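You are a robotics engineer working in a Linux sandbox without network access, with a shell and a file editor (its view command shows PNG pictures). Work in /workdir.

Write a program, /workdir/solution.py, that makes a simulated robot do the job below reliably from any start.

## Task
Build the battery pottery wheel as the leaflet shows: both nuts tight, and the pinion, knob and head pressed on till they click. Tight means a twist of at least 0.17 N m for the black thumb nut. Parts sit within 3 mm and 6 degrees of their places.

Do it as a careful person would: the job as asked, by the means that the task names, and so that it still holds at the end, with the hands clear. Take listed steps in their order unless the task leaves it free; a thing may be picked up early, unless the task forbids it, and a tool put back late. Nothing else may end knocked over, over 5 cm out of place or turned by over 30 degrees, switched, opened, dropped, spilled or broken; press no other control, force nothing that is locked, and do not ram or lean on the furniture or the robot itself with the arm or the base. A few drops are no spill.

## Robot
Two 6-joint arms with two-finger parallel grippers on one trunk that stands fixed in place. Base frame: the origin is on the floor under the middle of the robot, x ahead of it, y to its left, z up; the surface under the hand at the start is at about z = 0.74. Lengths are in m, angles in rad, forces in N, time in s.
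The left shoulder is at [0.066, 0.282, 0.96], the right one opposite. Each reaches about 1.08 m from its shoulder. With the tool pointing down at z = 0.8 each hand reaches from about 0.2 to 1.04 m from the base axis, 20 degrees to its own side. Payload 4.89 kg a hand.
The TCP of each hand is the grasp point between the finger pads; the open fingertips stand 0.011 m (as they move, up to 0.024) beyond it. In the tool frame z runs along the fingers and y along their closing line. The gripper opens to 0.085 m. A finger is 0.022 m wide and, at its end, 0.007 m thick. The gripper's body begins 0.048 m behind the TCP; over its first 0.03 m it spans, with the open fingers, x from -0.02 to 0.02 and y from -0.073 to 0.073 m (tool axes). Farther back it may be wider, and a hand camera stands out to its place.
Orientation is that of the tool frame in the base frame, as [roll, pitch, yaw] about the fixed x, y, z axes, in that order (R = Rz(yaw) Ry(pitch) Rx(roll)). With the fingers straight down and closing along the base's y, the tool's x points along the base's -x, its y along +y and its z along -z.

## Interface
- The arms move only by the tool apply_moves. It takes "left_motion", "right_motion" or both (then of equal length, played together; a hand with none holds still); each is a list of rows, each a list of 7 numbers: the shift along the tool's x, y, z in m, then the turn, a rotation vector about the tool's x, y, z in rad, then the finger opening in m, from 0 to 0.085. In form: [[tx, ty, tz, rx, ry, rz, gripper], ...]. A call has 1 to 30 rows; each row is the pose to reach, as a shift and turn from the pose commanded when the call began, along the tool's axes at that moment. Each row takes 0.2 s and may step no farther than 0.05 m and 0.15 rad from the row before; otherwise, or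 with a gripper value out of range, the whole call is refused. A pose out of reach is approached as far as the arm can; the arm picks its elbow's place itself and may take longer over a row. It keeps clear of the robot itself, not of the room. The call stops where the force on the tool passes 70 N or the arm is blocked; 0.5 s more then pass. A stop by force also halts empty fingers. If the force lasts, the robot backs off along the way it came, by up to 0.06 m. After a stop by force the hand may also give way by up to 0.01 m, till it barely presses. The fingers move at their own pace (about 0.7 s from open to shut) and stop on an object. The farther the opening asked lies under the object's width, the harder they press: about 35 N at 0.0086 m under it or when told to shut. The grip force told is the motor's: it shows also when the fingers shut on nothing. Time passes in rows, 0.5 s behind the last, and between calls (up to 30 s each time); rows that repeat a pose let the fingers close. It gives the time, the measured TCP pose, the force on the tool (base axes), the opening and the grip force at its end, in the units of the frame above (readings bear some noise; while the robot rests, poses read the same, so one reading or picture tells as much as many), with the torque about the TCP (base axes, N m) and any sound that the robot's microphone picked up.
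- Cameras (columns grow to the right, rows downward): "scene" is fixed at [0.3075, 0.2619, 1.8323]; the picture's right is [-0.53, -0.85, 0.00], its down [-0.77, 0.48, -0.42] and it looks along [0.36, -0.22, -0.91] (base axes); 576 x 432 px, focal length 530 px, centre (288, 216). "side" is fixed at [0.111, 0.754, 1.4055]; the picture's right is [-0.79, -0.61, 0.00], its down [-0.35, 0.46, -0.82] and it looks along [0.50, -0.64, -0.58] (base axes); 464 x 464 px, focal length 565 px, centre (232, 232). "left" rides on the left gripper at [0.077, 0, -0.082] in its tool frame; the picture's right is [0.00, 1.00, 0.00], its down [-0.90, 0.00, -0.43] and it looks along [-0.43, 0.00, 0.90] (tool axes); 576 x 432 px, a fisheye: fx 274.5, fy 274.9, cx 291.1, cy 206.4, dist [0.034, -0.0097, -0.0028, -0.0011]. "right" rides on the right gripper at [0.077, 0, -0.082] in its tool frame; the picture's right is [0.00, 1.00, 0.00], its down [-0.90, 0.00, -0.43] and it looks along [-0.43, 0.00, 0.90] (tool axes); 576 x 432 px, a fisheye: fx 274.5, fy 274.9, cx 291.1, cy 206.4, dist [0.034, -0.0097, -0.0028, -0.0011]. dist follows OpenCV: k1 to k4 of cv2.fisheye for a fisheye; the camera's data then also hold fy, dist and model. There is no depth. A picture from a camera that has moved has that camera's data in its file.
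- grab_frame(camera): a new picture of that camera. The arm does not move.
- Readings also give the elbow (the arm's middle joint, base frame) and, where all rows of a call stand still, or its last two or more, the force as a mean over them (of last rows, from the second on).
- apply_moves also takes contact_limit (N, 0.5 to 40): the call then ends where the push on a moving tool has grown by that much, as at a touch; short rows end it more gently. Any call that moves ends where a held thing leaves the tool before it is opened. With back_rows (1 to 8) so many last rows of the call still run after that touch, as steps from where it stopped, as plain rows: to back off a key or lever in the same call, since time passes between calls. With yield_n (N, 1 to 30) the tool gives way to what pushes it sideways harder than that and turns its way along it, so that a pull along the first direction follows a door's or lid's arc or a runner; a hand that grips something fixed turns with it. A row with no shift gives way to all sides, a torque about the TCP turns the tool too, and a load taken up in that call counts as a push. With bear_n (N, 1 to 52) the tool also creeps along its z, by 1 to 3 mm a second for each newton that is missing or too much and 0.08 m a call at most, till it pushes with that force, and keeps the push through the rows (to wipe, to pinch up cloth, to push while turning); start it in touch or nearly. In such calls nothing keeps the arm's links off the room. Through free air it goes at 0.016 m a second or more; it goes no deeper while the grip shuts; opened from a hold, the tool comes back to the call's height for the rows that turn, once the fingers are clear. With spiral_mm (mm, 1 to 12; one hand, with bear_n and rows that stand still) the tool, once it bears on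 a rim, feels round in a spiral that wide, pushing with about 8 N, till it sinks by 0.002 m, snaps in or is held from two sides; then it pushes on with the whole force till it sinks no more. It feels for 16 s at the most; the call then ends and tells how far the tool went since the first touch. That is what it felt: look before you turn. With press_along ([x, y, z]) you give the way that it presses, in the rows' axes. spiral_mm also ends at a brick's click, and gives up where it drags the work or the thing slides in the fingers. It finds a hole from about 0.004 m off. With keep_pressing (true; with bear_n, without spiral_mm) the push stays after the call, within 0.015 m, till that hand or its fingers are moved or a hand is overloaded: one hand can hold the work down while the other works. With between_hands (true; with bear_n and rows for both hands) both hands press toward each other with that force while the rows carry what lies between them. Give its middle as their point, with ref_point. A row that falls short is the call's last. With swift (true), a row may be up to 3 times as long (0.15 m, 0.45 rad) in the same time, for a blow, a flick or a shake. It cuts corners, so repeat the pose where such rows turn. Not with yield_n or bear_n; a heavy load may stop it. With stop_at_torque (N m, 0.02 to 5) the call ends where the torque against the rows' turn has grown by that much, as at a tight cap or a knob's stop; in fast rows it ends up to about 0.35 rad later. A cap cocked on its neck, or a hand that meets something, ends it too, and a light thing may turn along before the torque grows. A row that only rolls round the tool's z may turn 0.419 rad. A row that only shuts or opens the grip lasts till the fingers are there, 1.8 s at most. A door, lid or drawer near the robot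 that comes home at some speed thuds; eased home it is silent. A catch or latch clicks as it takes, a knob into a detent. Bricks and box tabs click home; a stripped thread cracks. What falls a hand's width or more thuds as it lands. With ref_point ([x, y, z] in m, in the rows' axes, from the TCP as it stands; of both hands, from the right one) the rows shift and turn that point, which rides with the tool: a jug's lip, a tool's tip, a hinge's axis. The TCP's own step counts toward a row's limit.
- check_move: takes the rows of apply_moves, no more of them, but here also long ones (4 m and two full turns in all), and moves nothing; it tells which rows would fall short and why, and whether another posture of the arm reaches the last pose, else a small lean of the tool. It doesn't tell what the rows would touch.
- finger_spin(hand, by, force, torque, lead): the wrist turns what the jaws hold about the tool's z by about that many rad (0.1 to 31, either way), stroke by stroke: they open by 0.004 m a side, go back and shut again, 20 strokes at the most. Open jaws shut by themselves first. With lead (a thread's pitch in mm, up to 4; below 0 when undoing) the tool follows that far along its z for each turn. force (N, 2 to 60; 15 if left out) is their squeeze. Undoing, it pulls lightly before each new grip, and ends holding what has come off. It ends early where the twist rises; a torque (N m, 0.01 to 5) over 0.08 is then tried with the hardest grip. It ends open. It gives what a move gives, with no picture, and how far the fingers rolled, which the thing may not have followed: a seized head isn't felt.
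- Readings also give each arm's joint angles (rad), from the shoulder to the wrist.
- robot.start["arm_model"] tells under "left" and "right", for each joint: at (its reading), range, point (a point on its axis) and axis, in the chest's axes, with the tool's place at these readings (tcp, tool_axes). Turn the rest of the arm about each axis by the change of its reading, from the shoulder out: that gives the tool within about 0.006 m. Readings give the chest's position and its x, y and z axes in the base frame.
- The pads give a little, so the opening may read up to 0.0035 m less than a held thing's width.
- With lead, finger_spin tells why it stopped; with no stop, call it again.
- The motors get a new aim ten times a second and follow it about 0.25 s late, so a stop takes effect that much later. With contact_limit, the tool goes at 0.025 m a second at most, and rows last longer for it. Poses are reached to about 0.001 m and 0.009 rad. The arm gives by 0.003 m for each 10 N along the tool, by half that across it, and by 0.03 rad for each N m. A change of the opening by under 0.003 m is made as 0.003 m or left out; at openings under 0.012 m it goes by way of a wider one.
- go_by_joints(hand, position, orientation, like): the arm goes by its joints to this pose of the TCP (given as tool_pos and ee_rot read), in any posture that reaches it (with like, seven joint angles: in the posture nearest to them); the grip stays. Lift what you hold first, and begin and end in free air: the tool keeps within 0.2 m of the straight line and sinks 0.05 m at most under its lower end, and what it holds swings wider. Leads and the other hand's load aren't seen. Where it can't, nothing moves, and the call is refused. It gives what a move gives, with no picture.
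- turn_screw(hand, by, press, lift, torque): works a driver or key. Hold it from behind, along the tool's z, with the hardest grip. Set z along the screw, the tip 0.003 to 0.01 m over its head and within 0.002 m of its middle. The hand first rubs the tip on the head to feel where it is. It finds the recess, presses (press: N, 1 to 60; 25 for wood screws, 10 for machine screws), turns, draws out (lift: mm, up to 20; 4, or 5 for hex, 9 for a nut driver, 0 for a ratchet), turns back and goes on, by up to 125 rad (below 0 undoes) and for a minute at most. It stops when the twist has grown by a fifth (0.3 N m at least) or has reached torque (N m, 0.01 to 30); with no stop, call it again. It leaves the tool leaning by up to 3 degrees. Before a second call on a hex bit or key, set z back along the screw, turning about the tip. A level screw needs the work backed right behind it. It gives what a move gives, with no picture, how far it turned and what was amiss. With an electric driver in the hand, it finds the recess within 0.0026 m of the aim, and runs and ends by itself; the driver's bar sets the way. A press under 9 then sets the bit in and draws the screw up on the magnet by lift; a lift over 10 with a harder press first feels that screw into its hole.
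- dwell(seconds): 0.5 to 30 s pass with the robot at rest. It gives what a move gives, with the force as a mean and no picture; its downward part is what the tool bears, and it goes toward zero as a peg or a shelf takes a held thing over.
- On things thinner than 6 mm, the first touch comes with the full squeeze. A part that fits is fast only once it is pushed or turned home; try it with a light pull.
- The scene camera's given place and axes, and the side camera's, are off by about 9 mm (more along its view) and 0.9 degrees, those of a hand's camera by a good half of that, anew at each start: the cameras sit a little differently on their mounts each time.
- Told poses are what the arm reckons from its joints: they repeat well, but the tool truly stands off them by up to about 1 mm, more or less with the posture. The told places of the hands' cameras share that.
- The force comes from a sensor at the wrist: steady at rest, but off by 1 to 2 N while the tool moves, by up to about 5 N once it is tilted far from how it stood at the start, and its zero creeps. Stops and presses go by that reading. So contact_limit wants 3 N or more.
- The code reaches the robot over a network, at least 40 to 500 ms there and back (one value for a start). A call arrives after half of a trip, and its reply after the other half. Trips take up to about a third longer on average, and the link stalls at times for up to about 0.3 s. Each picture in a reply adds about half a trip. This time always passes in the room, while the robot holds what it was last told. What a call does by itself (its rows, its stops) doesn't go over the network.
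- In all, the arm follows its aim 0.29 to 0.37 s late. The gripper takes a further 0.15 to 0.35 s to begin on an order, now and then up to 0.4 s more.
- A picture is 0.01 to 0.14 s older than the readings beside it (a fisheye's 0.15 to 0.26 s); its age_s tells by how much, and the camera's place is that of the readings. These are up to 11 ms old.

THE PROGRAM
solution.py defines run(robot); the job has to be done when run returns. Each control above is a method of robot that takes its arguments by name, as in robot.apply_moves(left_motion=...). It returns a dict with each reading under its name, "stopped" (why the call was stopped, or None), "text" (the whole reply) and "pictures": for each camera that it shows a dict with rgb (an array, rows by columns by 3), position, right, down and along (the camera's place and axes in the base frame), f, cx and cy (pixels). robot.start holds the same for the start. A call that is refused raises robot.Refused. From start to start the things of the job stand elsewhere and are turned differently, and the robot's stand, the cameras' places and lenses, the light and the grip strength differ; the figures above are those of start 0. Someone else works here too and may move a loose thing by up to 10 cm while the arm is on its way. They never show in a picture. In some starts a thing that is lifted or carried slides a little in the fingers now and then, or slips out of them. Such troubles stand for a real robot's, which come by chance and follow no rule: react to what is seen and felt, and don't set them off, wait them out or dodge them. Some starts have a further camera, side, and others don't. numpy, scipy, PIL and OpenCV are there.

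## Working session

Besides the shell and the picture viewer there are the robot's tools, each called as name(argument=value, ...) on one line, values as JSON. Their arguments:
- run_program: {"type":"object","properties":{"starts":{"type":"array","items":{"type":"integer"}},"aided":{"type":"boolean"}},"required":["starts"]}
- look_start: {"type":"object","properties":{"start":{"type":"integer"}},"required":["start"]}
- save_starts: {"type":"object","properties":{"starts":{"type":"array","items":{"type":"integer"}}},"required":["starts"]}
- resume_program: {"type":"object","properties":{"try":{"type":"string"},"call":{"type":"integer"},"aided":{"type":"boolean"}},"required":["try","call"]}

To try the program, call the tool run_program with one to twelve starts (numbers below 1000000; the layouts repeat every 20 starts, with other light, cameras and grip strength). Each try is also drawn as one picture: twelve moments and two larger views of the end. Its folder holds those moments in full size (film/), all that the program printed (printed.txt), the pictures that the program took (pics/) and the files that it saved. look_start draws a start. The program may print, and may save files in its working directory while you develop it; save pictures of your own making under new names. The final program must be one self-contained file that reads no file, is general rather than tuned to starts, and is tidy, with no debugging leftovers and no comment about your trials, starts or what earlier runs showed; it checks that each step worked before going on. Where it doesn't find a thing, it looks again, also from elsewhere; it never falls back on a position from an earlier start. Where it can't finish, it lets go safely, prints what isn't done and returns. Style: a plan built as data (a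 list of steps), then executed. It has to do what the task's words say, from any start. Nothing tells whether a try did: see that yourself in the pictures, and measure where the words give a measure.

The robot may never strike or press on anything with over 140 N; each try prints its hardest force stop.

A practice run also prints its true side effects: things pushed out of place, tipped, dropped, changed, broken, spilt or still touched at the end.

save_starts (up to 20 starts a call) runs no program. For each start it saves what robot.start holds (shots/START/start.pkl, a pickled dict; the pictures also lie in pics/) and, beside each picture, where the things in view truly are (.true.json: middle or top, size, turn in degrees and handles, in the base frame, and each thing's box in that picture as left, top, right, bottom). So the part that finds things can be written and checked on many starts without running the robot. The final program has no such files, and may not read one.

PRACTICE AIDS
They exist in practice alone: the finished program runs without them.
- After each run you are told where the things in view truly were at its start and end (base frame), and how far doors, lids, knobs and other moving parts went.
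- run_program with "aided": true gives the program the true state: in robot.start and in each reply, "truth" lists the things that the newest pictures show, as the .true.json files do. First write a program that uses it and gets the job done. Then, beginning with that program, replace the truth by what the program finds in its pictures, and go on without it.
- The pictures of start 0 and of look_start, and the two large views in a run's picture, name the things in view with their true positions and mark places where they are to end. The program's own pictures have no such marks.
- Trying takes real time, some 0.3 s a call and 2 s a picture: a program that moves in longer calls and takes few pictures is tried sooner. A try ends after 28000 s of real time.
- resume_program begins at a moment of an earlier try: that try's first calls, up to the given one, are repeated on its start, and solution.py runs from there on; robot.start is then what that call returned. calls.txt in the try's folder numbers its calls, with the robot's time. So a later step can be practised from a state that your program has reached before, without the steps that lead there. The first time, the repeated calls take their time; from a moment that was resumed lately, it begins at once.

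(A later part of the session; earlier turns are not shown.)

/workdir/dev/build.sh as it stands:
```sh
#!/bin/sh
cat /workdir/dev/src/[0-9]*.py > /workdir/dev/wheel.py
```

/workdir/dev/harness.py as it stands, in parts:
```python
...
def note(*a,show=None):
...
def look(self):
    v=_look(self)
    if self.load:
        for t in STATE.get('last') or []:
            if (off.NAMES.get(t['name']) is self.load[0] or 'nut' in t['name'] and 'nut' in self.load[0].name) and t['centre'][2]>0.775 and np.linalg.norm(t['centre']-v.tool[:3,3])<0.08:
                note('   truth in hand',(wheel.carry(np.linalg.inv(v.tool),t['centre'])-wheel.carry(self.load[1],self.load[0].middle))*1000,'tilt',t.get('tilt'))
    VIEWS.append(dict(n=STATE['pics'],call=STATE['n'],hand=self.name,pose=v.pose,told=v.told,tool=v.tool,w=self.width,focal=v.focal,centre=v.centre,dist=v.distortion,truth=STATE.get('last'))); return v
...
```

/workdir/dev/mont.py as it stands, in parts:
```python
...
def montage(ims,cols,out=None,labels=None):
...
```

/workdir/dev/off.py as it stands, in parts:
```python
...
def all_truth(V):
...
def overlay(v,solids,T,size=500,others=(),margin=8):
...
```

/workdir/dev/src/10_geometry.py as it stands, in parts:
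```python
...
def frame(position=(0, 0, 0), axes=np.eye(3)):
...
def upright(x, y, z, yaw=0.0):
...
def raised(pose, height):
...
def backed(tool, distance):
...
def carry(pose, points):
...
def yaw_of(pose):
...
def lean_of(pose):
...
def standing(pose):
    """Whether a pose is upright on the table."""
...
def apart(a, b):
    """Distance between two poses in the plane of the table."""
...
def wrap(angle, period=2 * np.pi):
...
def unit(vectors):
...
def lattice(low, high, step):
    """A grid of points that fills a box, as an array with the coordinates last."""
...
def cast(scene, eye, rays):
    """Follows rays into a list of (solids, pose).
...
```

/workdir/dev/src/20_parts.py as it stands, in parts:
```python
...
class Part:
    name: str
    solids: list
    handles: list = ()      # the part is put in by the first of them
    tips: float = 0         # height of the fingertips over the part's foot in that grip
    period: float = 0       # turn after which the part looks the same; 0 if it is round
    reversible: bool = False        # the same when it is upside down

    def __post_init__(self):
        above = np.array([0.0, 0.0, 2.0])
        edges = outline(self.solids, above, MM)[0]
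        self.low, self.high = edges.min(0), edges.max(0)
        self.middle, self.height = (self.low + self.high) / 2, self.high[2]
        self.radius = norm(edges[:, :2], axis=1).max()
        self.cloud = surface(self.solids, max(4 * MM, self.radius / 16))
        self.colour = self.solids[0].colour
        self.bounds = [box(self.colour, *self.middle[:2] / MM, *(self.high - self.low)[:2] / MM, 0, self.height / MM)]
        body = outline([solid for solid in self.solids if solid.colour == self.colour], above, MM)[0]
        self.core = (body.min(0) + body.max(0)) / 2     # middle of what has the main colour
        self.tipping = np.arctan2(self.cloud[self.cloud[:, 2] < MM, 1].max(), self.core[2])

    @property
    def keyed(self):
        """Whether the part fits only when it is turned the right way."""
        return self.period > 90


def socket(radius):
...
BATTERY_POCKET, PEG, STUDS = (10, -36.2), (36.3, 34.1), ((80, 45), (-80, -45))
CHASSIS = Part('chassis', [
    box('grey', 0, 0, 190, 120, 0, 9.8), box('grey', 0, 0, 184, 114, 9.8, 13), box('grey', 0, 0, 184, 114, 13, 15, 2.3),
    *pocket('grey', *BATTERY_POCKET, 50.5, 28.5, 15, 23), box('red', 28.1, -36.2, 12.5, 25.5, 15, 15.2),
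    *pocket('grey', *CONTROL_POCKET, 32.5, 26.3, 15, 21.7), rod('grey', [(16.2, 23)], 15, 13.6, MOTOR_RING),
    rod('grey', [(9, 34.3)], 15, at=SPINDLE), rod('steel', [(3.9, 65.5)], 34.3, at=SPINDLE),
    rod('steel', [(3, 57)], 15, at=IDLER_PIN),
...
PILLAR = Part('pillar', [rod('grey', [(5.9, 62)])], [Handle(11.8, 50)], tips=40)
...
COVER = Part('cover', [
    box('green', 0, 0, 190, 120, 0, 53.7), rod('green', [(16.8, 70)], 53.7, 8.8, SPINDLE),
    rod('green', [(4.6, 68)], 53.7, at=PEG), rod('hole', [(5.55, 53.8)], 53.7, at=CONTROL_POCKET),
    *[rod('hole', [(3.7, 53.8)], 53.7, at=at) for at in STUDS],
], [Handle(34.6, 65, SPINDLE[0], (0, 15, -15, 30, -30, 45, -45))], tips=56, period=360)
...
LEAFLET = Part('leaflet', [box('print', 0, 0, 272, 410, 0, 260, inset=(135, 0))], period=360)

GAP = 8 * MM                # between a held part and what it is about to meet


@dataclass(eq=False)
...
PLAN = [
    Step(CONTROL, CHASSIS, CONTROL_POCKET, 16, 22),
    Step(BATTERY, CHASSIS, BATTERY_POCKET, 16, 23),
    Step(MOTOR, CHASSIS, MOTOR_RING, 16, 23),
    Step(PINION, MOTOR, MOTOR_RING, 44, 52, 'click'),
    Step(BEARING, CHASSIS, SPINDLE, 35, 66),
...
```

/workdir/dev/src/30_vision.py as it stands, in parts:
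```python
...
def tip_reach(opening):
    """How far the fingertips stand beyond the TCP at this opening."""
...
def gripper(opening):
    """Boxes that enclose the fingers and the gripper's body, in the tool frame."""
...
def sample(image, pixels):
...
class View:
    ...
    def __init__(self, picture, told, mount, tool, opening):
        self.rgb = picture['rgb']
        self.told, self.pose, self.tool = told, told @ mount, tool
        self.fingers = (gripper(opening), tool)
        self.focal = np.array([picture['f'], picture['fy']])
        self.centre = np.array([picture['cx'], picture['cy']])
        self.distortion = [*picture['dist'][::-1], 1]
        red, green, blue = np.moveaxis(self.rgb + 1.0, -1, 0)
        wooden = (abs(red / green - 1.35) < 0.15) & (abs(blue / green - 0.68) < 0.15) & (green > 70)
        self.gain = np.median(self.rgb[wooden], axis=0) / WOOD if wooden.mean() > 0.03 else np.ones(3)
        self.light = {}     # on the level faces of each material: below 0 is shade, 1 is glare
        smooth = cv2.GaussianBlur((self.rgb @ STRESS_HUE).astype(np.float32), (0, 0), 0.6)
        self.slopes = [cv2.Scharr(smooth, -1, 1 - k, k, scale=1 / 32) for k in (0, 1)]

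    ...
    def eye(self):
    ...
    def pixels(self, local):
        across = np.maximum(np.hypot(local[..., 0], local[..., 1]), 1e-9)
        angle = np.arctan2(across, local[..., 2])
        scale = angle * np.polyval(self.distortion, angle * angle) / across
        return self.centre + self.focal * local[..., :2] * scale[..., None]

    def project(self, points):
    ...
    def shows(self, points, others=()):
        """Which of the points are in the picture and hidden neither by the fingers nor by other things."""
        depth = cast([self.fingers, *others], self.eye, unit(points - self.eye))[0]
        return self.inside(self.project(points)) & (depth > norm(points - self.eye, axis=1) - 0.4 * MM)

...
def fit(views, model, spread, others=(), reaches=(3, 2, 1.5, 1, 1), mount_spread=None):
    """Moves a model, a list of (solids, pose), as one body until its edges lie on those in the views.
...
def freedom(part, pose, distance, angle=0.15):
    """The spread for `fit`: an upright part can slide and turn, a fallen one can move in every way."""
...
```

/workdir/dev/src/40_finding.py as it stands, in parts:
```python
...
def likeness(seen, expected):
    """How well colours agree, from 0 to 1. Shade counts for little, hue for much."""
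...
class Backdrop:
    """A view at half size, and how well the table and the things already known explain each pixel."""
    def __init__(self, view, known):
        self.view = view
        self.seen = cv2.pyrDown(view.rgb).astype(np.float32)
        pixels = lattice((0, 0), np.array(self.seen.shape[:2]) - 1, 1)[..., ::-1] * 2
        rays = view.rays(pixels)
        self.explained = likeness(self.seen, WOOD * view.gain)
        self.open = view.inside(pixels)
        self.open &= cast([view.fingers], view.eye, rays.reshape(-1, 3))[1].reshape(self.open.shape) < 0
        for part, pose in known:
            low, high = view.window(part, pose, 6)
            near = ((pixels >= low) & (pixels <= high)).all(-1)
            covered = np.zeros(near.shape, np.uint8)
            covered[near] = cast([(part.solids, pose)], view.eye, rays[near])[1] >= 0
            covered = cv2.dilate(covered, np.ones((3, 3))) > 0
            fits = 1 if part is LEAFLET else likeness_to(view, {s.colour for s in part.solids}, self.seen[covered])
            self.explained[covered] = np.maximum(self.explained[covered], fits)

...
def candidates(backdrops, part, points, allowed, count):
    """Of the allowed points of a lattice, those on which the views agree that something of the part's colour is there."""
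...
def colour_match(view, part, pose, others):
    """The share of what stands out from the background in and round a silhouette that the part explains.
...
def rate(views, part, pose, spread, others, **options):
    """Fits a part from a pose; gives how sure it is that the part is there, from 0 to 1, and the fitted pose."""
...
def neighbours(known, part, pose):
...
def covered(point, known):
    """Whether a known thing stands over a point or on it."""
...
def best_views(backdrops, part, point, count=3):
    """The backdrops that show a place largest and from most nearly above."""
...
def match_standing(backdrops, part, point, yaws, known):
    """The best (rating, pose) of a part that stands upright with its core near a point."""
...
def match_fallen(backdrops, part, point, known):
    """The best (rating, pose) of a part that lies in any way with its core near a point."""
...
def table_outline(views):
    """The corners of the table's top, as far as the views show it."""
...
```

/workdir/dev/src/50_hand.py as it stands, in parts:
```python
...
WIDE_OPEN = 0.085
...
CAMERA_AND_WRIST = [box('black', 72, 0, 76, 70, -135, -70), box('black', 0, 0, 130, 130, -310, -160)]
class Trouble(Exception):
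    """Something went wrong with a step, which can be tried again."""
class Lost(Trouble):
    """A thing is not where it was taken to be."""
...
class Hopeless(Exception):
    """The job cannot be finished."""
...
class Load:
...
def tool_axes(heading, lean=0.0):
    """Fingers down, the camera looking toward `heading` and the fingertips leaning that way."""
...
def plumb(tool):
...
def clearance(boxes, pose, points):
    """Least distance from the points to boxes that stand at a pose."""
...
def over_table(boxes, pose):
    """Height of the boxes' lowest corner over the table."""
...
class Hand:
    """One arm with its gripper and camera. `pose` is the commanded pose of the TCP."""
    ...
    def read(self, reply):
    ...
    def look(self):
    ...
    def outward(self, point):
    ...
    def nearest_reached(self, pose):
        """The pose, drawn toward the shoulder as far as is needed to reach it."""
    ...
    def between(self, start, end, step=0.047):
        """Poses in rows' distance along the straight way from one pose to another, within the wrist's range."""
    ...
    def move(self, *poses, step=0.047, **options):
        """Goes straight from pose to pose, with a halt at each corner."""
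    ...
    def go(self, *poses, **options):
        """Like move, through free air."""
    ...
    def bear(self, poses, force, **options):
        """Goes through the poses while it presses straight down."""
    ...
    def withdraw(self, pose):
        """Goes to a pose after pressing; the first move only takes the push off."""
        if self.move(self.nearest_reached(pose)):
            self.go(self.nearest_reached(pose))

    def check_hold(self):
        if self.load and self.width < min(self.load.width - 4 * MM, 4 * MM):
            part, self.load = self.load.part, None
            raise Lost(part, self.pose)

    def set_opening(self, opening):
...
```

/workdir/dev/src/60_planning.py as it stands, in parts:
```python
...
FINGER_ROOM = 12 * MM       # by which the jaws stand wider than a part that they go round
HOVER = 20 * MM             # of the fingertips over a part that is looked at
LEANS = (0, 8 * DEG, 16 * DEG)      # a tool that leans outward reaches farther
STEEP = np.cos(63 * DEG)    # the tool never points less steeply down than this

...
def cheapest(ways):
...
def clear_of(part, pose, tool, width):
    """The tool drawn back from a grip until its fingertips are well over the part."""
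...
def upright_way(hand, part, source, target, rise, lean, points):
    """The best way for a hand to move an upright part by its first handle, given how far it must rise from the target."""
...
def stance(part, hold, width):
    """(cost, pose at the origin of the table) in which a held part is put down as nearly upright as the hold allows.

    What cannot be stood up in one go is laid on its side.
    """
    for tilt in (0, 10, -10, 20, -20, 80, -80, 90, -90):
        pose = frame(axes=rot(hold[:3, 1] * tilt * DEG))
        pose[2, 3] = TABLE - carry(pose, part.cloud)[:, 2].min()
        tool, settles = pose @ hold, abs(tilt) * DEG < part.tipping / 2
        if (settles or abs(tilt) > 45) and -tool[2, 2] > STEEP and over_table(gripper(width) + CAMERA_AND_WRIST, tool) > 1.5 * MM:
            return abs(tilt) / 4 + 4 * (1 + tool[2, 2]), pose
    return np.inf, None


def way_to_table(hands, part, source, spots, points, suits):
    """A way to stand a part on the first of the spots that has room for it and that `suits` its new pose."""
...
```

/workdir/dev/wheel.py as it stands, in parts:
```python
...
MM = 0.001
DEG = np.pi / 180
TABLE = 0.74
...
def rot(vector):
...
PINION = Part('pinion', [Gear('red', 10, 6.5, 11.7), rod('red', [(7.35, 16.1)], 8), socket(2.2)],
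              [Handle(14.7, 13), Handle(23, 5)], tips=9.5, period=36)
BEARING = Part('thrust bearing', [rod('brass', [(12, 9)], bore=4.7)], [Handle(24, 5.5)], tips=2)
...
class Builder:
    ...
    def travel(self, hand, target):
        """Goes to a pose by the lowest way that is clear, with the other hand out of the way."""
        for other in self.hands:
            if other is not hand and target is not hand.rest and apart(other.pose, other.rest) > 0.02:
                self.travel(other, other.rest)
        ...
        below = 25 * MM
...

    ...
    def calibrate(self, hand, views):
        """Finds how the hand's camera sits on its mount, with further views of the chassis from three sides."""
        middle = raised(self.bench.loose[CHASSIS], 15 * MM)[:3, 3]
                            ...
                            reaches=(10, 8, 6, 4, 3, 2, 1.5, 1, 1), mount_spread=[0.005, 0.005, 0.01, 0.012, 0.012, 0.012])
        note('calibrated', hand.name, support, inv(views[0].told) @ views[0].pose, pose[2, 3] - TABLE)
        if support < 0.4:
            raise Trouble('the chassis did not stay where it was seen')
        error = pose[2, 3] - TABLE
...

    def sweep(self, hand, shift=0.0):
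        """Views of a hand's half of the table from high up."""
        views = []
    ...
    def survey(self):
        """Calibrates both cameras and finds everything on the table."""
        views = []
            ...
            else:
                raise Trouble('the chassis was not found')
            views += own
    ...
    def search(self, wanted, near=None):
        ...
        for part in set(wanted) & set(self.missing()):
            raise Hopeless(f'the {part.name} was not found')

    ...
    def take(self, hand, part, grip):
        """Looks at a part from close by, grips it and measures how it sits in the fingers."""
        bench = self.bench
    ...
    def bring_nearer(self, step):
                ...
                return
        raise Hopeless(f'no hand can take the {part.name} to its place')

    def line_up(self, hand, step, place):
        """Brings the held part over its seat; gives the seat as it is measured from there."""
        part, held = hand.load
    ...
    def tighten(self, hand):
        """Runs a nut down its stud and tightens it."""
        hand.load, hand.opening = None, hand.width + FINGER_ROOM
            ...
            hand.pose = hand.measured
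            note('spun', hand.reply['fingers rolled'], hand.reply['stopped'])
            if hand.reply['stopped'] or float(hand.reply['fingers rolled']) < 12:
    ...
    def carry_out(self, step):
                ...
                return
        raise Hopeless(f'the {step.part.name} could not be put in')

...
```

```bash
cd /workdir && python - <<'E'
def sub(path,a,b,n=1):
    s=open(path).read(); assert s.count(a)>=1,(path,a); open(path,'w').write(s.replace(a,b) if n==0 else s.replace(a,b,n))
sub('dev/src/50_hand.py','''        if self.move(self.nearest_reached(pose)):
            self.go(self.nearest_reached(pose))
''','''        self.move(self.nearest_reached(pose))
        self.pose = self.measured
        self.go(self.nearest_reached(pose))
''')
E
cat > dev/src/65_bench.py <<'E'
# ---------------------------------------------------------------- what stands where

SURE = 0.13                 # least rating at which a part counts as seen
PILE = 0.13                 # no fallen part lies higher than this over the table


class Bench:
    """The table and the poses of all things whose place is known."""

    def __init__(self):
        self.table = None       # its outline
        self.loose = {}         # in the base frame; the chassis and the leaflet are among them
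        self.mounted = {}       # in the frame of the chassis

    def pose_of(self, part):
        return self.loose[CHASSIS] @ self.mounted[part] if part in self.mounted else self.loose[part]

    def things(self, without=()):
        parts = [*self.loose, *(self.mounted if CHASSIS in self.loose else ())]
        return [(part, self.pose_of(part)) for part in parts if part not in without]

    def missing(self):
        parts = [CHASSIS] + [step.part for step in PLAN]
        return [part for part in parts if part not in self.loose and part not in self.mounted]

    def points(self, without=()):
        """Points on everything that a hand could run into."""
        return np.concatenate([np.zeros((0, 3))] + [carry(pose, part.cloud) for part, pose in self.things(without)])

    def around(self, part, pose):
        return neighbours(self.things(), part, pose)

    def inland(self, points):
        """How far inside the table's edge the points lie."""
        inward = unit(np.roll(self.table, -1, 0) - self.table) @ [[0, 1], [-1, 0]]
        return (points[..., :2] @ inward.T - (self.table * inward).sum(1)).min(-1)

    def grid(self, low, high, step):
        """A lattice that fills a box, and which of its points are over the table."""
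        points = lattice(low, high, step)
        return points, self.inland(points[:, :, :1]) > 0

    def spots(self, part, source):
        """Places on the table that have room for a part, the handiest first."""
        grid = lattice(self.table.min(0), self.table.max(0), 0.025).reshape(-1, 2)
        grid = grid[self.inland(grid) > part.radius + 0.04]
        room = cKDTree(self.points([part])[:, :2]).query(grid)[0] - part.high[1]
        costs = norm(grid - source[:2, 3], axis=1) + 1.5 * norm(grid - (0.6, 0), axis=1) - 6 * np.minimum(room, 0.05)
        return grid[[i for i in np.argsort(costs) if room[i] > 15 * MM][:80]]

    def seat(self, step, present=None):
        """Where a step's part has to go, turned as little as may be from its present pose."""
        part, seat = step.part, self.loose[CHASSIS] @ step.seat
        if step.onto in self.mounted:
            home = next(earlier.seat for earlier in PLAN if earlier.part is step.onto)
            seat[:2, 3] = (self.pose_of(step.onto) @ inv(home) @ step.seat)[:2, 3]
        wanted, yaw = yaw_of(seat), yaw_of(seat if present is None else present)
        if step.meshes:
            other = self.pose_of(step.meshes)
            toward = np.arctan2(*(other - seat)[1::-1, 3])
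            wanted = toward + part.period * (DEG / 2 - (yaw_of(other) - toward - np.pi) / step.meshes.period)
        if part.keyed or step.meshes:
            yaw += wrap(wanted - yaw, part.period * DEG)
        return upright(*seat[:3, 3], yaw)

    def lined_up(self, step, pose):
        """Whether a step's part is in its seat or straight over it, as far as can be seen."""
        seat = self.seat(step, pose)
        turned = step.part.keyed and abs(wrap(yaw_of(pose) - yaw_of(seat))) > 4 * DEG
        return apart(pose, seat) < 2.5 * MM and lean_of(pose) < 8 * DEG and not turned

    def sight(self, views, part, distance, **options):
        """(rating, pose) of a part within about a distance of its known pose."""
        pose = self.pose_of(part)
        return rate(views, part, pose, freedom(part, pose, distance), self.around(part, pose), **options)

    def sight_wheel(self, views):
        """Measures where the chassis with all its parts stands; tells whether it is about where it was."""
        model = [(part.solids, self.pose_of(part)) for part in (CHASSIS, *self.mounted)]
        pose, support = fit(views, model, [0.004, 0.004, 0, 0, 0, 0.05], reaches=(6, 4, 2.5, 1.5, 1, 1))
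        note('chassis', support, inv(self.loose[CHASSIS]) @ pose)
        if support > 0.2:
            self.loose[CHASSIS] = pose
        return support > 0.2

    def forget_gone(self, views):
        """Strikes out the loose things whose places these views show well, but without them."""
        for part, pose in list(self.loose.items()):
            others = [] if part is CHASSIS else self.around(part, pose)
            good = [view for view in views if view.shows(carry(pose, part.cloud[::5]), others).mean() > 0.85
                    and unit(view.eye - pose[:3, 3])[2] > 0.7]
            if not good or part is LEAFLET:
                continue
            if not (self.sight_wheel(good) if part is CHASSIS else self.sight(good, part, 0.003)[0] > SURE / 2):
                note('gone', part.name)
                del self.loose[part]

    def enter(self, matches):
        """Enters the good ones among (rating, pose, part), each part and each place once."""
        for rating, pose, part in sorted(matches, key=lambda match: -match[0]):
            taken = any(norm(carry(at, thing.middle) - carry(pose, part.middle)) < 12 * MM for thing, at in self.loose.items())
            if rating > SURE and part not in self.loose and not taken:
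                self.loose[part] = pose
                note('found', part.name, rating, pose)

    def find_standing(self, views, parts):
        """Looks in the views for parts that stand upright on the table."""
        known, matches = self.things(), []
        backdrops = [Backdrop(view, known) for view in views]
        for part in parts:
            shown = COVER if part is CHASSIS and COVER in self.mounted else part
            within = np.eye(4) if shown is part else self.mounted[shown]
            level = TABLE + within[2, 3] + shown.core[2]
            if part is LEAFLET:
                points, yaws = lattice((0.95, -0.2, level), (1.1, 0.2, level), 0.15).reshape(-1, 3), [0]
            else:
                grid = self.grid((*self.table.min(0), level), (*self.table.max(0), level), max(3 * MM, part.radius / 12))
                points = [point for point in candidates(backdrops, shown, *grid, 3 if part.radius > 0.04 else 6)
                          if not covered(point, known)]
                yaws = np.arange(0, part.period, 20) * DEG if part.keyed else [0]
            for point in points:
                rating, pose = match_standing(backdrops, shown, point, yaws, known)
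                matches.append((rating, pose @ inv(within), part))
        self.enter(matches)

    def traces(self, backdrops, part, near=None, reach=0.0):
        """Points at which a part may be lying, round a place or anywhere on the table, the likeliest first."""
        low, high = (self.table.min(0), self.table.max(0)) if near is None else (near - reach, near + reach)
        step = max(3 * MM, part.radius / 10, (high - low).max() / 180)
        grid = self.grid((*low, TABLE + 4 * MM), (*high, TABLE + PILE), step)
        return [point for point in candidates(backdrops, part, *grid, 6) if not covered(point, self.things())]

    def identify(self, views, part, near):
        """Looks in close views of a place for a part, or another missing one of its colour, in any pose."""
        known = self.things()
        backdrops = [Backdrop(view, known) for view in views]
        alike = {other.name: other for other in [*self.missing(), part] if other.colour == part.colour and other is not CHASSIS}
        for point in self.traces(backdrops, part, near, 0.03 + part.radius)[:1]:
            matches = [(*match_fallen(backdrops, other, point, known), other) for other in alike.values()]
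            note('identify', point * 1000, *[x for match in matches for x in (match[2].name, match[0], match[1])], show=(views[1], matches[-1][2], matches[-1][1]))
            self.enter([max(matches, key=lambda match: match[0])])


E
cat > dev/src/70_builder.py <<'E'
# ---------------------------------------------------------------- doing the job

TRIES = 10
CARRY_HEIGHT = 0.08         # over the table; clears every loose part
NUT_TORQUE = 0.24
WIDE_REACHES = (6, 4, 2.5, 1.5, 1, 1)


class Builder:
    def __init__(self, robot):
        self.robot = robot
        self.hands = [Hand(robot, name) for name in ('left', 'right')]
        self.bench = Bench()
        self.setbacks = 0       # in the present step

    # Moving about.

    def travel(self, hand, target):
        """Goes to a pose by the lowest way that is clear, with the other hand out of the way."""
        for other in self.hands:
            if other is not hand and target is not hand.rest and apart(other.pose, other.rest) > 0.02:
                self.travel(other, other.rest)
        points, ends, opening = self.bench.points(), (hand.pose, target), max(hand.opening, hand.width)
        leaning = max(pose[2, 2] for pose in ends) > -np.cos(20 * DEG)

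        def way_at(height):
            corners = [raised(pose, height - pose[2, 3]) for pose in ends]
            corners[1:1] = [plumb(corner) for corner in corners if leaning]
            corners = [hand.nearest_reached(corner) for corner in corners]
            return corners, corners[:1] + [pose for a, b in zip(corners, corners[1:]) for pose in hand.between(a, b, 0.015)]

        def room(pose):
            beside_load = clearance(hand.load.part.bounds, pose @ hand.load.held, points) if hand.load else 1
            return min(hand.room(pose, opening, points), beside_load)

        def underside(pose):
            under_load = over_table(hand.load.part.bounds, pose @ hand.load.held) if hand.load else 1
            return min(over_table(gripper(opening) + CAMERA_AND_WRIST, pose), under_load)

        lowest, best = max(pose[2, 3] for pose in ends), (-np.inf, None)
        if leaning or apart(*ends) > 0.015:
            lowest += max(0, CARRY_HEIGHT - min(map(underside, way_at(lowest)[1])))
        for height in lowest + np.arange(0, 0.2, 0.02):
            corners, way = way_at(height)
            best = max(best, (min(map(room, way)), corners), key=lambda choice: choice[0])
            if best[0] > 15 * MM:
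                break
        stops = [*best[1], target]
        hand.go(*[stop for stop, before in zip(stops, [hand.pose] + stops) if norm(stop - before) > 1e-6] or [target],
                step=0.028 if hand.load else 0.047)

    def look_from(self, hand, pose):
        """A view from a pose, or from as near to it as the hand can safely come."""
        points, pose = self.bench.points(), hand.nearest_reached(pose)
        while hand.room(pose, hand.opening, points) < 15 * MM and pose[2, 3] < TABLE + 0.35:
            pose = hand.nearest_reached(raised(pose, 0.02))
        self.travel(hand, pose)
        return hand.look()

    # Looking.

    def sweep(self, hand, shift=0.0):
        """Views of a hand's half of the table from high up."""
        hand.opening = WIDE_OPEN
        return [self.look_from(hand, frame((x - shift, (y - 2 * shift) * hand.side, 1.04), tool_axes(5 * shift)))
                for x, y in ((0.57, 0.4), (0.78, 0.4), (0.78, 0.12), (0.57, 0.12))]

    def inspect(self, point, distance):
        """Views of a point from three sides."""
        hand = min(self.hands, key=lambda hand: norm(hand.shoulder - point) + 0.1 * (apart(hand.pose, hand.rest) < 0.02))
        hand.opening = WIDE_OPEN
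        return [self.look_from(hand, backed(frame(point, tool_axes(hand.outward(point) + turn * DEG)), distance))
                for turn in (-85, 0, 85)]

    def calibrate(self, hand, views):
        """Finds how the hand's camera sits on its mount, with further views of the chassis from three sides."""
        middle = raised(self.bench.loose[CHASSIS], 15 * MM)[:3, 3]
        for turn, lean in ((-75, -10), (0, 20), (75, 0)):
            axes = tool_axes(hand.outward(middle) + turn * DEG, lean * DEG)
            views.append(self.look_from(hand, frame(middle - axes @ [-0.018, 0, 0.117], axes)))
        pose, support = fit(views, [(CHASSIS.solids, self.bench.loose[CHASSIS])], [0.01, 0.01, MM, 0, 0, 0.1],
                            reaches=(10, 8, 6, 4, 3, 2, 1.5, 1, 1), mount_spread=[0.005, 0.005, 0.01, 0.012, 0.012, 0.012])
        note('calibrated', hand.name, support, inv(views[0].told) @ views[0].pose, pose[2, 3] - TABLE)
        if support < 0.4:
            raise Trouble('the chassis did not stay where it was seen')
        error = pose[2, 3] - TABLE
        hand.mount, hand.height_error = inv(views[0].told) @ views[0].pose, hand.height_error + error
        hand.pose, self.bench.loose[CHASSIS] = raised(hand.pose, -error), raised(pose, -error)
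        for view in views:
            view.pose = raised(view.pose, -error)

    def survey(self):
        """Calibrates both cameras and finds everything on the table."""
        bench, views = self.bench, []
        for hand in self.hands:
            for attempt in range(3):
                own = self.sweep(hand, 0.03 * attempt)
                bench.table = table_outline(views + own)
                bench.loose.pop(CHASSIS, None)
                bench.find_standing(own, [part for part in (CHASSIS, LEAFLET) if part not in bench.loose])
                if CHASSIS in bench.loose and self.attempt(self.calibrate, hand, own):
                    break
            else:
                raise Hopeless('the chassis was not found')
            views += own
        bench.table = table_outline(views)
        bench.loose.pop(LEAFLET, None)
        bench.find_standing(views, [LEAFLET])
        bench.find_standing(views, bench.missing())
        self.attempt(self.track_down, views)

    def track_down(self, views, near=None):
        """Takes a close look at each trace of a missing part that the views show."""
        bench = self.bench
        bench.forget_gone(views)
        if CHASSIS not in bench.loose:
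            bench.find_standing(views, [CHASSIS])
        for part in bench.missing() if CHASSIS in bench.loose else ():
            backdrops = [Backdrop(view, bench.things()) for view in views]
            for point in bench.traces(backdrops, part, near, 0.2)[:3]:
                if part not in bench.loose:
                    note('trace', part.name, point * 1000)
                    bench.identify(self.inspect(point, 0.085 + part.radius), part, point[:2])

    def search(self, wanted):
        """Looks all over the table, if need be from several places, until the wanted things are known."""
        for attempt in range(3):
            if set(wanted) & set(self.bench.missing()):
                self.track_down([view for hand in self.hands for view in self.sweep(hand, 0.03 * attempt)])
        for part in set(wanted) & set(self.bench.missing()):
            raise Hopeless(f'the {part.name} was not found')

    # Handling.

    def take(self, part, way):
        """Looks at a part from close by, grips it and measures how it sits in the fingers."""
        bench, hand, known = self.bench, way.hand, self.bench.loose[part]
        hand.opening = way.width + FINGER_ROOM
        self.travel(hand, hand.nearest_reached(clear_of(part, known, way.pick, way.width)))
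        view = hand.look()
        rating, pose = bench.sight([view], part, 0.005, reaches=WIDE_REACHES)
        note('see ' + part.name, rating, inv(known) @ pose, show=(view, part, pose))
        if rating < SURE / 2 ** self.setbacks:
            raise Lost(part, bench.loose.pop(part))
        shift = pose @ inv(known) if part.keyed else frame(carry(pose, part.core) - carry(known, part.core))
        grip = shift @ way.pick
        del bench.loose[part]
        hand.move(backed(clear_of(part, pose, grip, way.width), -HOVER / 2), grip, contact_limit=6)
        if norm((hand.measured - grip)[:3, 3]) > 2.5 * MM:
            raise Lost(part, pose)
        hand.set_opening(0)
        if abs(hand.width - way.width) > 3.5 * MM:
            raise Lost(part, pose)
        view = hand.look()
        pose, support = fit([view], [(part.solids, pose)], freedom(part, pose, MM, 0.03), bench.around(part, pose))
        hand.load = Load(part, inv(hand.pose) @ pose, hand.width, grip if standing(known) else way.place)
        note('held', support, hand.width, hand.load.held, show=(view, part, pose))

    def release(self, hand):
        load, hand.load = hand.load, None
        hand.set_opening(load.width + FINGER_ROOM)
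        hand.withdraw(clear_of(load.part, hand.measured @ load.held, hand.measured, load.width))

    def put_down(self, hand):
        """Puts the held part on the table."""
        part = hand.load.part
        self.travel(hand, hand.nearest_reached(raised(hand.load.place, 25 * MM)))
        hand.move(raised(hand.load.place, 15 * MM), raised(hand.load.place, -10 * MM), contact_limit=5)
        pose = hand.measured @ hand.load.held
        note('put down', pose)
        self.release(hand)
        if lean_of(pose) > 45 * DEG:
            raise Lost(part, pose)
        self.bench.loose[part] = upright(*pose[:2, 3], TABLE, yaw_of(pose))

    def follow_slide(self, hand, view):
        """Measures whether the held part has slid down in the fingers, and allows for that."""
        part, pose = hand.load.part, hand.pose @ hand.load.held
        others = self.bench.around(part, pose)
        colour_match(view, part, pose, others)
        fits = [fit([view], [(part.solids, raised(pose, -slide * MM))], [0, 0, 0.003, 0, 0, 0], others) for slide in (0, 3, 6)]
        found, support = max(fits, key=lambda result: result[1])
        note('load', *[x for f, s in fits for x in (s, (f[2, 3] - pose[2, 3]) * 1000)], show=(view, part, found))
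        if found[2, 3] < pose[2, 3] - 1.5 * MM and support > 0.12:
            hand.load.held = inv(hand.pose) @ found

    # Putting a part in.

    def way_to_seat(self, step, source):
        points, seat = self.bench.points([step.part]), self.bench.seat(step)
        return cheapest(upright_way(hand, step.part, source, seat, step.rise, lean, points)
                        for hand in self.hands for lean in step.leans)

    def line_up(self, hand, step, place):
        """Brings the held part over its seat; gives the seat as it is measured from there."""
        bench, load, views = self.bench, hand.load, []
        for aside in (step.part.radius + 5 * MM, 0):
            over = raised(bench.seat(step, place @ load.held), step.rise + 20 * MM * (aside > 0)) @ inv(load.held)
            self.travel(hand, hand.nearest_reached(frame(-aside * plumb(over)[:3, 0]) @ over))
            views.append(hand.look())
            self.follow_slide(hand, views[-1])
            views[-1].hidden_by(step.part, hand.pose @ load.held)
            if not bench.sight_wheel(views):
                raise Lost(CHASSIS, bench.loose.pop(CHASSIS))
        if step.onto is not CHASSIS:
            pose = bench.pose_of(step.onto)
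            pose = fit(views, [(step.onto.solids, pose)], freedom(step.onto, pose, 0.3 * MM, 0.005), bench.around(step.onto, pose))[0]
            note('onto', inv(bench.pose_of(step.onto)) @ pose)
            bench.mounted[step.onto] = inv(bench.loose[CHASSIS]) @ pose
        seat = bench.seat(step, hand.pose @ load.held)
        hand.go(raised(seat, step.rise - GAP / 2) @ inv(load.held))
        return seat

    def lower(self, hand, step, seat):
        """Lowers the held part onto its seat and, if it catches on something, works it in."""
        def height():
            return (hand.measured @ hand.load.held)[2, 3] - seat[2, 3]

        def twist():
            turns = np.array([1, 2, 1, 0, -1, -2, -1, 0]) * step.part.period * DEG / 4 if step.part.period <= 90 else np.array([1, 0, -1, 0]) * 2 * DEG
            axis = frame(seat[:3, 3])
            hand.bear([axis @ upright(0, 0, 0, turn) @ inv(axis) @ hand.pose for turn in turns], 6)

        if not hand.move(raised(seat, -6 * MM) @ inv(hand.load.held), contact_limit=8, step=3 * MM):
            raise Trouble(f'the {step.part.name} met nothing in its place')
        note('down', inv(seat) @ hand.measured @ hand.load.held)
        remedies = [lambda: hand.bear([hand.pose] * 4, 12), lambda: self.follow_slide(hand, hand.look()),
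                    twist if step.part.period else None, lambda: hand.bear([hand.pose] * 3, 12, spiral_mm=3)]
        for remedy in filter(None, remedies):
            if height() > step.slack:
                remedy()
                note('felt', inv(seat) @ hand.measured @ hand.load.held)
        if height() > step.slack:
            hand.withdraw(raised(hand.measured, step.rise - height()))
            raise Trouble(f'the {step.part.name} did not go in')

    def click(self, hand, part, seat):
        """Presses a part on until it clicks: in the grip, and if that slips, with the fingertips."""
        if 'snap' not in hand.heard:
            hand.bear([hand.pose] * 6, 22)
        note('pressed', hand.heard)
        self.release(hand)
        if 'snap' not in hand.heard:
            axes = hand.pose[:3, :3]
            corner = (-11 * MM * np.sign(np.round(axes[2, 0], 1)), 0, tip_reach(0))
            touch = frame(carry(seat, (0, 0, part.height)) - axes @ corner, axes)
            hand.set_opening(0)
            hand.move(raised(touch, 10 * MM), raised(touch, -3 * MM), contact_limit=6)
            for force in (20, 30, 40):
                if 'snap' not in hand.heard:
                    hand.bear([hand.pose] * 6, force)
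                    note('pressed', force, hand.heard)
            hand.withdraw(raised(touch, HOVER))
            hand.set_opening(part.handles[0].width * MM + FINGER_ROOM)
        if 'snap' not in hand.heard:
            raise Lost(part, seat)

    def tighten(self, hand, part, seat):
        """Runs a nut down its stud and tightens it."""
        load, hand.load = hand.load, None
        for _ in range(5):
            hand.read(self.robot.finger_spin(hand=hand.name, by=25, force=20, torque=NUT_TORQUE, lead=1.0))
            note('spun', hand.reply['fingers rolled'], hand.reply['stopped'], (hand.measured @ load.held)[2, 3] - seat[2, 3])
            tight = 'torque asked for' in hand.reply['text']
            if tight or hand.reply['stopped']:
                break
        down = (hand.measured @ load.held)[2, 3] < seat[2, 3] + 3.5 * MM
        hand.pose, hand.opening = hand.measured, hand.width
        hand.withdraw(clear_of(part, seat, hand.pose, load.width))
        if not (tight and down):
            raise Lost(part, seat)

    def finish(self, hand, step, seat):
        """Takes the held part from over its seat into it, lets go and checks that it is there."""
        bench, part = self.bench, step.part
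        hand.heard = ''
        self.lower(hand, step, seat)
        if step.finish == 'set':
            self.release(hand)
        else:
            {'click': self.click, 'tighten': self.tighten}[step.finish](hand, part, seat)
        view = hand.look()
        bench.mounted[part] = inv(bench.loose[CHASSIS]) @ seat
        if not bench.sight_wheel([view]):
            if step.finish == 'set':
                del bench.mounted[part]
            raise Lost(CHASSIS, bench.loose.pop(CHASSIS))
        pose = bench.pose_of(part)
        colour_match(view, part, pose, bench.around(part, pose))
        rating, pose = bench.sight([view], part, 0.002)
        support = fit([view], [(part.solids, pose)], freedom(part, pose, 0.002), bench.around(part, pose), reaches=(1,))[1]
        note('placed', rating, support, inv(bench.pose_of(part)) @ pose, show=(view, part, pose))
        if bench.lined_up(step, pose):
            bench.mounted[part] = inv(bench.loose[CHASSIS]) @ pose
        elif step.finish == 'set':
            del bench.mounted[part]
            raise Lost(part, seat)

    def restand(self, step):
        """Stands a part up at a place from which a hand can take it to its seat."""
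        part, source = step.part, self.bench.loose[step.part]
        way = way_to_table(self.hands, part, source, self.bench.spots(part, source), self.bench.points([part]),
                           lambda pose: lean_of(pose) > 45 * DEG
                           or self.way_to_seat(step, upright(*pose[:2, 3], TABLE, yaw_of(pose))).cost < np.inf)
        if way.cost == np.inf:
            raise Hopeless(f'no hand can take the {part.name} to its place')
        note('relay', part.name, way.hand.name, way.width, np.degrees(np.arccos(-way.pick[2, 2])), np.degrees(np.arccos(-way.place[2, 2])), way.place[:3, 3] * 1000)
        self.take(part, way)
        way.hand.load.place = way.place
        self.put_down(way.hand)

    def pull_wheel(self, seat):
        """Draws the wheel a little nearer, by the cover's boss or by a pillar."""
        bench, chassis = self.bench, self.bench.loose[CHASSIS]
        handles = ([(COVER, bench.pose_of(COVER))] if COVER in bench.mounted else
                   [(PILLAR, chassis @ frame((x * MM, y * MM, 0))) for x, y in STUDS])
        others, points = bench.points([CHASSIS, *bench.mounted]), bench.points([COVER] * (COVER in bench.mounted))
        hand = min(self.hands, key=lambda hand: norm(hand.shoulder - seat[:3, 3]))
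        for turn in (0, 25, -25, 50, -50):
            shift = frame(rot([0, 0, hand.outward(seat[:3, 3]) + turn * DEG]) @ (-0.03, 0, 0))
            way = cheapest(upright_way(hand, part, pose, pose, 0, lean, points) for part, pose in handles for lean in LEANS)
            if way.cost < np.inf and clearance(CHASSIS.bounds, shift @ chassis, others) > 4 * MM:
                hand.opening = way.width + FINGER_ROOM
                self.travel(hand, hand.nearest_reached(backed(way.pick, 0.055)))
                if not bench.sight_wheel([hand.look()]):
                    raise Lost(CHASSIS, bench.loose.pop(CHASSIS))
                grip = bench.loose[CHASSIS] @ inv(chassis) @ way.pick
                hand.go(backed(grip, 0.045), grip, contact_limit=6)
                hand.set_opening(0)
                hand.move(shift @ grip, contact_limit=15)
                bench.loose[CHASSIS] = frame((*(hand.measured - grip)[:2, 3], 0)) @ bench.loose[CHASSIS]
                hand.set_opening(way.width + FINGER_ROOM)
                hand.withdraw(backed(hand.pose, 0.055))
                if not bench.sight_wheel([hand.look()]):
                    raise Lost(CHASSIS, bench.loose.pop(CHASSIS))
                return
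        raise Hopeless('the wheel stands out of reach')

    def advance(self, step):
        """Does whatever comes next toward a step."""
        bench, part = self.bench, step.part
        self.search([CHASSIS, part])
        source = bench.loose[part]
        seat = bench.seat(step, source)
        height = source[2, 3] - seat[2, 3]
        entered = bench.lined_up(step, source) and -3 * MM < height < step.rise
        if entered and step.finish == 'set' and height < step.slack:
            bench.mounted[part] = inv(bench.loose[CHASSIS]) @ upright(*bench.loose.pop(part)[:2, 3], seat[2, 3], yaw_of(source))
            return
        there = self.way_to_seat(step, seat)
        if there.cost == np.inf:
            self.pull_wheel(seat)
        elif entered and (step.finish != 'set' or self.setbacks % 2):
            bench.loose[part] = raised(seat, height)
            there.pick = raised(there.place, height)
            self.take(part, there)
            self.finish(there.hand, step, seat)
        elif not standing(source) or (way := self.way_to_seat(step, source)).cost == np.inf:
            self.restand(step)
        else:
            note('way', part.name, way.hand.name, way.cost, np.arccos(-way.pick[2, 2]))
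            self.take(part, way)
            self.finish(way.hand, step, self.line_up(way.hand, step, way.place))

    # Troubles.

    def free_hands(self):
        """Puts down what the hands hold and draws them back from the work."""
        for hand in self.hands:
            if hand.load:
                self.put_down(hand)
            elif hand.opening == 0 or hand.pose[2, 3] < TABLE + 0.15:
                hand.set_opening(max(hand.opening, hand.width + FINGER_ROOM))
                hand.withdraw(backed(hand.measured, 0.05))

    def attempt(self, action, *arguments):
        """Tries an action. After a trouble, frees the hands and looks for what went astray."""
        troubles = []
        while len(troubles) < 4:
            try:
                if not troubles:
                    action(*arguments)
                    return True
                self.free_hands()
                lost = [trouble for trouble in troubles if isinstance(trouble, Lost)]
                for near in [trouble.near for trouble in lost[-1:]]:
                    self.track_down(self.inspect(np.array([*near, TABLE]), 0.2), near)
                return False
            except Trouble as trouble:
                note('TROUBLE', trouble)
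                troubles.append(trouble)
        raise Hopeless(str(troubles[-1]))

    def carry_out(self, step):
        self.setbacks = 0
        for _ in range(TRIES):
            self.setbacks += not self.attempt(self.advance, step)
            if step.part in self.bench.mounted:
                return
        raise Hopeless(f'the {step.part.name} could not be put in')

    def stand_back(self):
        try:
            self.free_hands()
            for hand in self.hands:
                self.travel(hand, hand.rest)
        except (Trouble, self.robot.Refused) as reason:
            print(f'The hands could not be cleared: {reason}')


def run(robot):
    builder = Builder(robot)
    try:
        builder.survey()
        for step in PLAN:
            builder.carry_out(step)
    except (Hopeless, Trouble, robot.Refused) as reason:
        left = [step.part.name for step in PLAN if step.part not in builder.bench.mounted]
        print(f'Stopped: {reason}. Not put in: {", ".join(left)}.')
    else:
        print('The pottery wheel is built.')
    builder.stand_back()
E
python - <<'E'
def sub(path,a,b,n=1):
    s=open(path).read(); assert s.count(a)>=1,(path,a); open(path,'w').write(s.replace(a,b) if n==0 else s.replace(a,b,n))
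p='/workdir/dev/src/20_parts.py'
sub(p,"""    @property
    def slack(self):""","""    @property
    def leans(self):
        return (0,) if self.finish == 'tighten' else LEANS

    @property
    def slack(self):""")
sub(p,"GAP = 8 * MM                # between a held part and what it is about to meet\n","GAP = 8 * MM                # between a held part and what it is about to meet\nLEANS = (0, 8 * DEG, 16 * DEG)      # a tool that leans outward reaches farther\n")
sub('/workdir/dev/src/60_planning.py',"LEANS = (0, 8 * DEG, 16 * DEG)      # a tool that leans outward reaches farther\n","")
v='/workdir/dev/src/30_vision.py'
sub(v,"self.fingers = (gripper(opening), tool)","self.screens = [(gripper(opening), tool)]       # the fingers and what they hold")
sub(v,"cast([self.fingers, *others]","cast([*self.screens, *others]")
sub(v,"hidden neither by the fingers nor by other things","hidden neither by the hand nor by other things")
f='/workdir/dev/src/40_finding.py'
sub(f,"cast([view.fingers],","cast(view.screens,",0)
sub('/workdir/dev/src/70_builder.py',"views[-1].hidden_by(step.part, hand.pose @ load.held)","views[-1].screens.append((step.part.solids, hand.pose @ load.held))")
h='/workdir/dev/harness.py'
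sub(h,"self.load[0]","self.load.part",0); sub(h,"self.load[1]","self.load.held",0)
E
sh dev/build.sh; python -c "
import sys; sys.path.insert(0,'dev'); import wheel
print([(s.part.name,round(s.part.tipping/wheel.DEG)) for s in wheel.PLAN])"
```

```text
[('speed control', 48), ('battery pack', 55), ('motor', 44), ('pinion', 55), ('thrust bearing', 69), ('spacer sleeve', 27), ('idler gear', 66), ('spindle gear', 48), ('cover', 60), ('speed knob', 59), ('thumb nut', 63), ('thumb nut', 63), ('slip pan', 73), ('wheel head', 37), ('guide post', 17), ('guide arm', 56)]
```

```bash
cd /workdir && cat > tmp/d.py <<'E'
import sys; sys.path.insert(0,'/workdir/tmp')
from k import *
M=pickle.load(open('tmp/mounts.pkl','rb'))
for run in sys.argv[1:]:
    R={}
    wheel.note=lambda *a,**kw: R.__setitem__(a[1][-6:]+str(len(R)),round(float(a[2]),2)) if a[0]=='found' else None
    if run<'007':
        V=load(run)
        for v in V: v.pose=v.told@M[int(run[-1]),v.hand]
    else: V=survey(run)
    tr=all_truth(V); t0=time.time()
    b=Bench(); b.table=table_outline(V)
    for g in ([CHASSIS],[LEAFLET],[s.part for s in PLAN]): b.find_standing(V,g)
    e=max((float(round(min(apart(b.loose[p],tr[q]) for q in tr if q.name==p.name)*1000,1)),p.name) for p in tr if p in b.loose)
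    n=len(b.loose); b.forget_gone(V)
    print(run,n,len(b.loose),sorted(R.items(),key=lambda x:x[1])[:3],'worst',e,round(time.time()-t0),b.table.min(0),b.table.max(0),[p.name for p in b.missing()],flush=True)
E
(python tmp/d.py 009_start{3,4,5,6,7} 008_start1 > tmp/o1 2>&1 &  python tmp/d.py 009_start{8,9,10} 008_start2 007_start0 > tmp/o2 2>&1; wait); cat tmp/o1 tmp/o2
```

```text
009_start3 18 18 [('r gear17', 0.24), ('pinion16', 0.25), ('d knob14', 0.35)] worst (2.2, 'slip pan') 32 [ 0.2 -0.8] [1.18 0.65] []
009_start4 18 18 [('pinion16', 0.21), ('r gear17', 0.21), ('l head15', 0.25)] worst (1.3, 'thumb nut') 30 [ 0.2 -0.8] [1.18 0.7 ] []
009_start5 18 18 [('pinion17', 0.2), ('r gear16', 0.22), ('e gear15', 0.33)] worst (1.4, 'speed knob') 32 [ 0.2 -0.6] [1.14 0.65] []
009_start6 18 18 [('pinion17', 0.2), ('r gear15', 0.23), ('l head16', 0.23)] worst (2.5, 'thumb nut') 32 [ 0.2 -0.8] [1.18 0.65] []
009_start7 18 18 [('e post17', 0.23), ('r gear15', 0.26), ('pinion16', 0.26)] worst (2.1, 'thumb nut') 31 [ 0.2 -0.8] [1.23 0.75] []
008_start1 18 18 [('earing17', 0.32), ('r gear16', 0.34), ('pinion15', 0.35)] worst (1.9, 'slip pan') 31 [ 0.2 -0.8] [1.22 0.74] []
009_start8 17 17 [('pinion16', 0.29), ('r gear15', 0.37), ('l head14', 0.42)] worst (1.6, 'speed knob') 31 [ 0.43 -0.6 ] [1.12 0.6 ] ['thrust bearing']
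009_start9 18 18 [('pinion17', 0.24), ('r gear16', 0.25), ('l head15', 0.27)] worst (1.9, 'thrust bearing') 32 [ 0.2 -0.8] [1.16 0.65] []
009_start10 18 18 [('r gear17', 0.27), ('l head16', 0.28), ('pinion15', 0.29)] worst (2.1, 'slip pan') 29 [ 0.2 -0.8] [1.08 0.75] []
008_start2 18 18 [('pinion16', 0.18), ('r gear17', 0.18), ('earing15', 0.23)] worst (3.4, 'thrust bearing') 33 [ 0.2  -0.65] [1.18 0.8 ] []
Traceback (most recent call last):
  File "/workdir/tmp/d.py", line 10, in <module>
    else: V=survey(run)
            ~~~~~~^^^^^
  File "/workdir/tmp/k.py", line 6, in survey
    E=views(run); V=[view(run,E[n]) for n in range(1,15)]
                     ~~~~^^^^^^^^^^
  File "/workdir/dev/off.py", line 49, in view
    v.truth=e['truth']; v.hand=e['hand']; return v
            ~^^^^^^^^^
KeyError: 'truth'
```

```bash
cd /workdir && cat > tmp/e.py <<'E'
import sys; sys.path.insert(0,'/workdir/tmp')
from k import *
ims=[]
for run in ('009_start3','009_start7','009_start8','008_start2'):
    V=survey(run); cells=lattice((0.2,-0.8,TABLE),(1.3,0.8,TABLE),0.005)[:,:,0]
    S=0;W=0;L=0
    for v in V:
        sh=v.shows(cells.reshape(-1,3)).reshape(cells.shape[:2]); c=sample(v.rgb,v.project(cells))
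        S=S+sh[...,None]*c/v.gain; W=W+sh; L=L+sh*likeness(c,WOOD*v.gain)
    ims+=[np.clip(S/np.maximum(W,1)[...,None],0,255).astype(np.uint8)[::-1,::-1],(255*L/np.maximum(W,1)).astype(np.uint8)[::-1,::-1]]
montage(ims,4,'tmp/a.png')
E
python tmp/e.py
```

```text
(no output)
```

View /workdir/tmp/a.png

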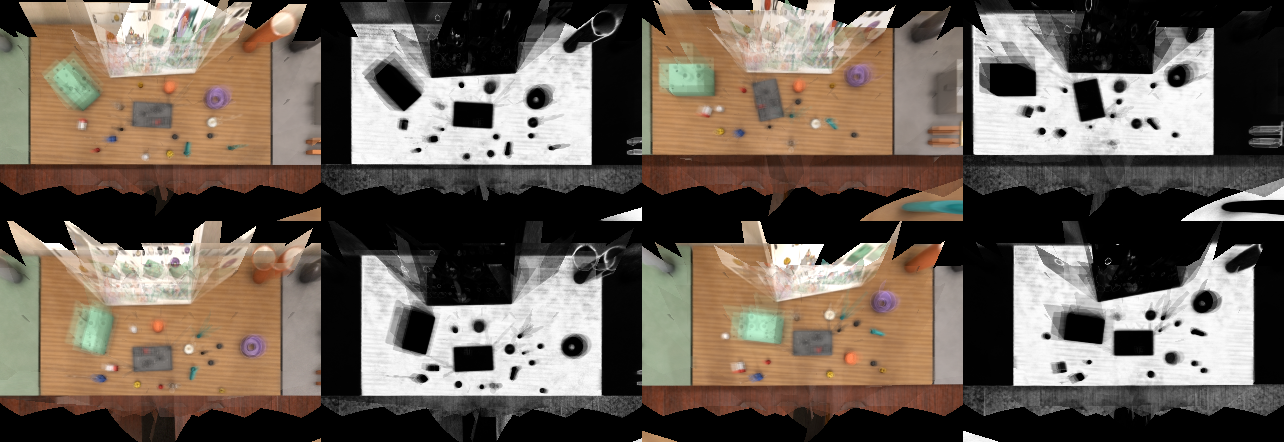

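```bash
cd /workdir && python - <<'E'
def sub(path,a,b,n=1):
    s=open(path).read(); assert s.count(a)>=1,(path,a); open(path,'w').write(s.replace(a,b) if n==0 else s.replace(a,b,n))
sub('dev/src/30_vision.py',"angle = np.arctan2(across, local[..., 2])","angle = np.minimum(np.arctan2(across, local[..., 2]), 1.5)")
E
sh dev/build.sh; cat > tmp/e.py <<'E'
import sys; sys.path.insert(0,'/workdir/tmp')
from k import *
for run,part in (('009_start8',BEARING),('008_start2',BEARING),('008_start2',PINION)):
    V=survey(run); tr=all_truth(V); b=Bench(); b.table=table_outline(V)
    for g in ([CHASSIS],[LEAFLET]): b.find_standing(V,g)
    known=b.things(); B=[Backdrop(v,known) for v in V]; level=TABLE+part.core[2]
    P=candidates(B,part,*b.grid((*b.table.min(0),level),(*b.table.max(0),level),0.003),10)
    print(run,b.table.min(0),b.table.max(0),tr[part][:2,3].round(3),[(p[:2].round(3),round(match_standing(B,part,p,[0],known)[0],2)) for p in P])
    p=tr[part]
    for x in best_views(B,part,p[:3,3],5):
        v=x.view; r,P=rate([v],part,p,freedom(part,p,0.003),[])
        ims.append(overlay(v,part.solids,P,200)); lab.append(f'{r:.2f} c{colour_match(v,part,P,[]):.2f}')
montage(ims,5,'tmp/a.png',lab)
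E
python tmp/e.py
```

```text
009_start8 [ 0.43 -0.6 ] [1.12 0.6 ] [ 0.46 -0.3 ] [(array([0.76, 0.13]), np.float64(0.01)), (array([0.57, 0.25]), np.float64(0.0)), (array([ 0.65, -0.14]), np.float64(0.0)), (array([ 0.67, -0.14]), np.float64(0.0)), (array([0.49, 0.11]), np.float64(0.04)), (array([0.65, 0.29]), np.float64(0.0)), (array([0.68, 0.38]), np.float64(0.0)), (array([ 0.48, -0.06]), np.float64(0.0)), (array([0.85, 0.34]), np.float64(0.0)), (array([0.82, 0.25]), np.float64(0.0))]
008_start2 [ 0.48 -0.65] [1.18 0.55] [ 0.55 -0.4 ] [(array([0.73, 0.38]), np.float64(0.06)), (array([ 0.82, -0.13]), np.float64(0.0)), (array([ 0.54, -0.14]), np.float64(0.04)), (array([0.58, 0.31]), np.float64(0.01)), (array([ 0.56, -0.4 ]), np.float64(0.23)), (array([0.82, 0.03]), np.float64(0.0)), (array([0.72, 0.28]), np.float64(0.0)), (array([0.7 , 0.12]), np.float64(0.0)), (array([0.71, 0.23]), np.float64(0.0)), (array([0.71, 0.21]), np.float64(0.0))]
008_start2 [ 0.48 -0.65] [1.18 0.55] [0.6  0.17] [(array([0.6 , 0.17]), np.float64(0.18)), (array([0.55, 0.3 ]), np.float64(0.01)), (array([ 0.63, -0.24]), np.float64(0.0)), (array([ 0.62, -0.22]), np.float64(0.0)), (array([ 0.61, -0.24]), np.float64(0.0)), (array([ 0.65, -0.08]), np.float64(0.0)), (array([ 1.06, -0.54]), np.float64(0.0))]
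```

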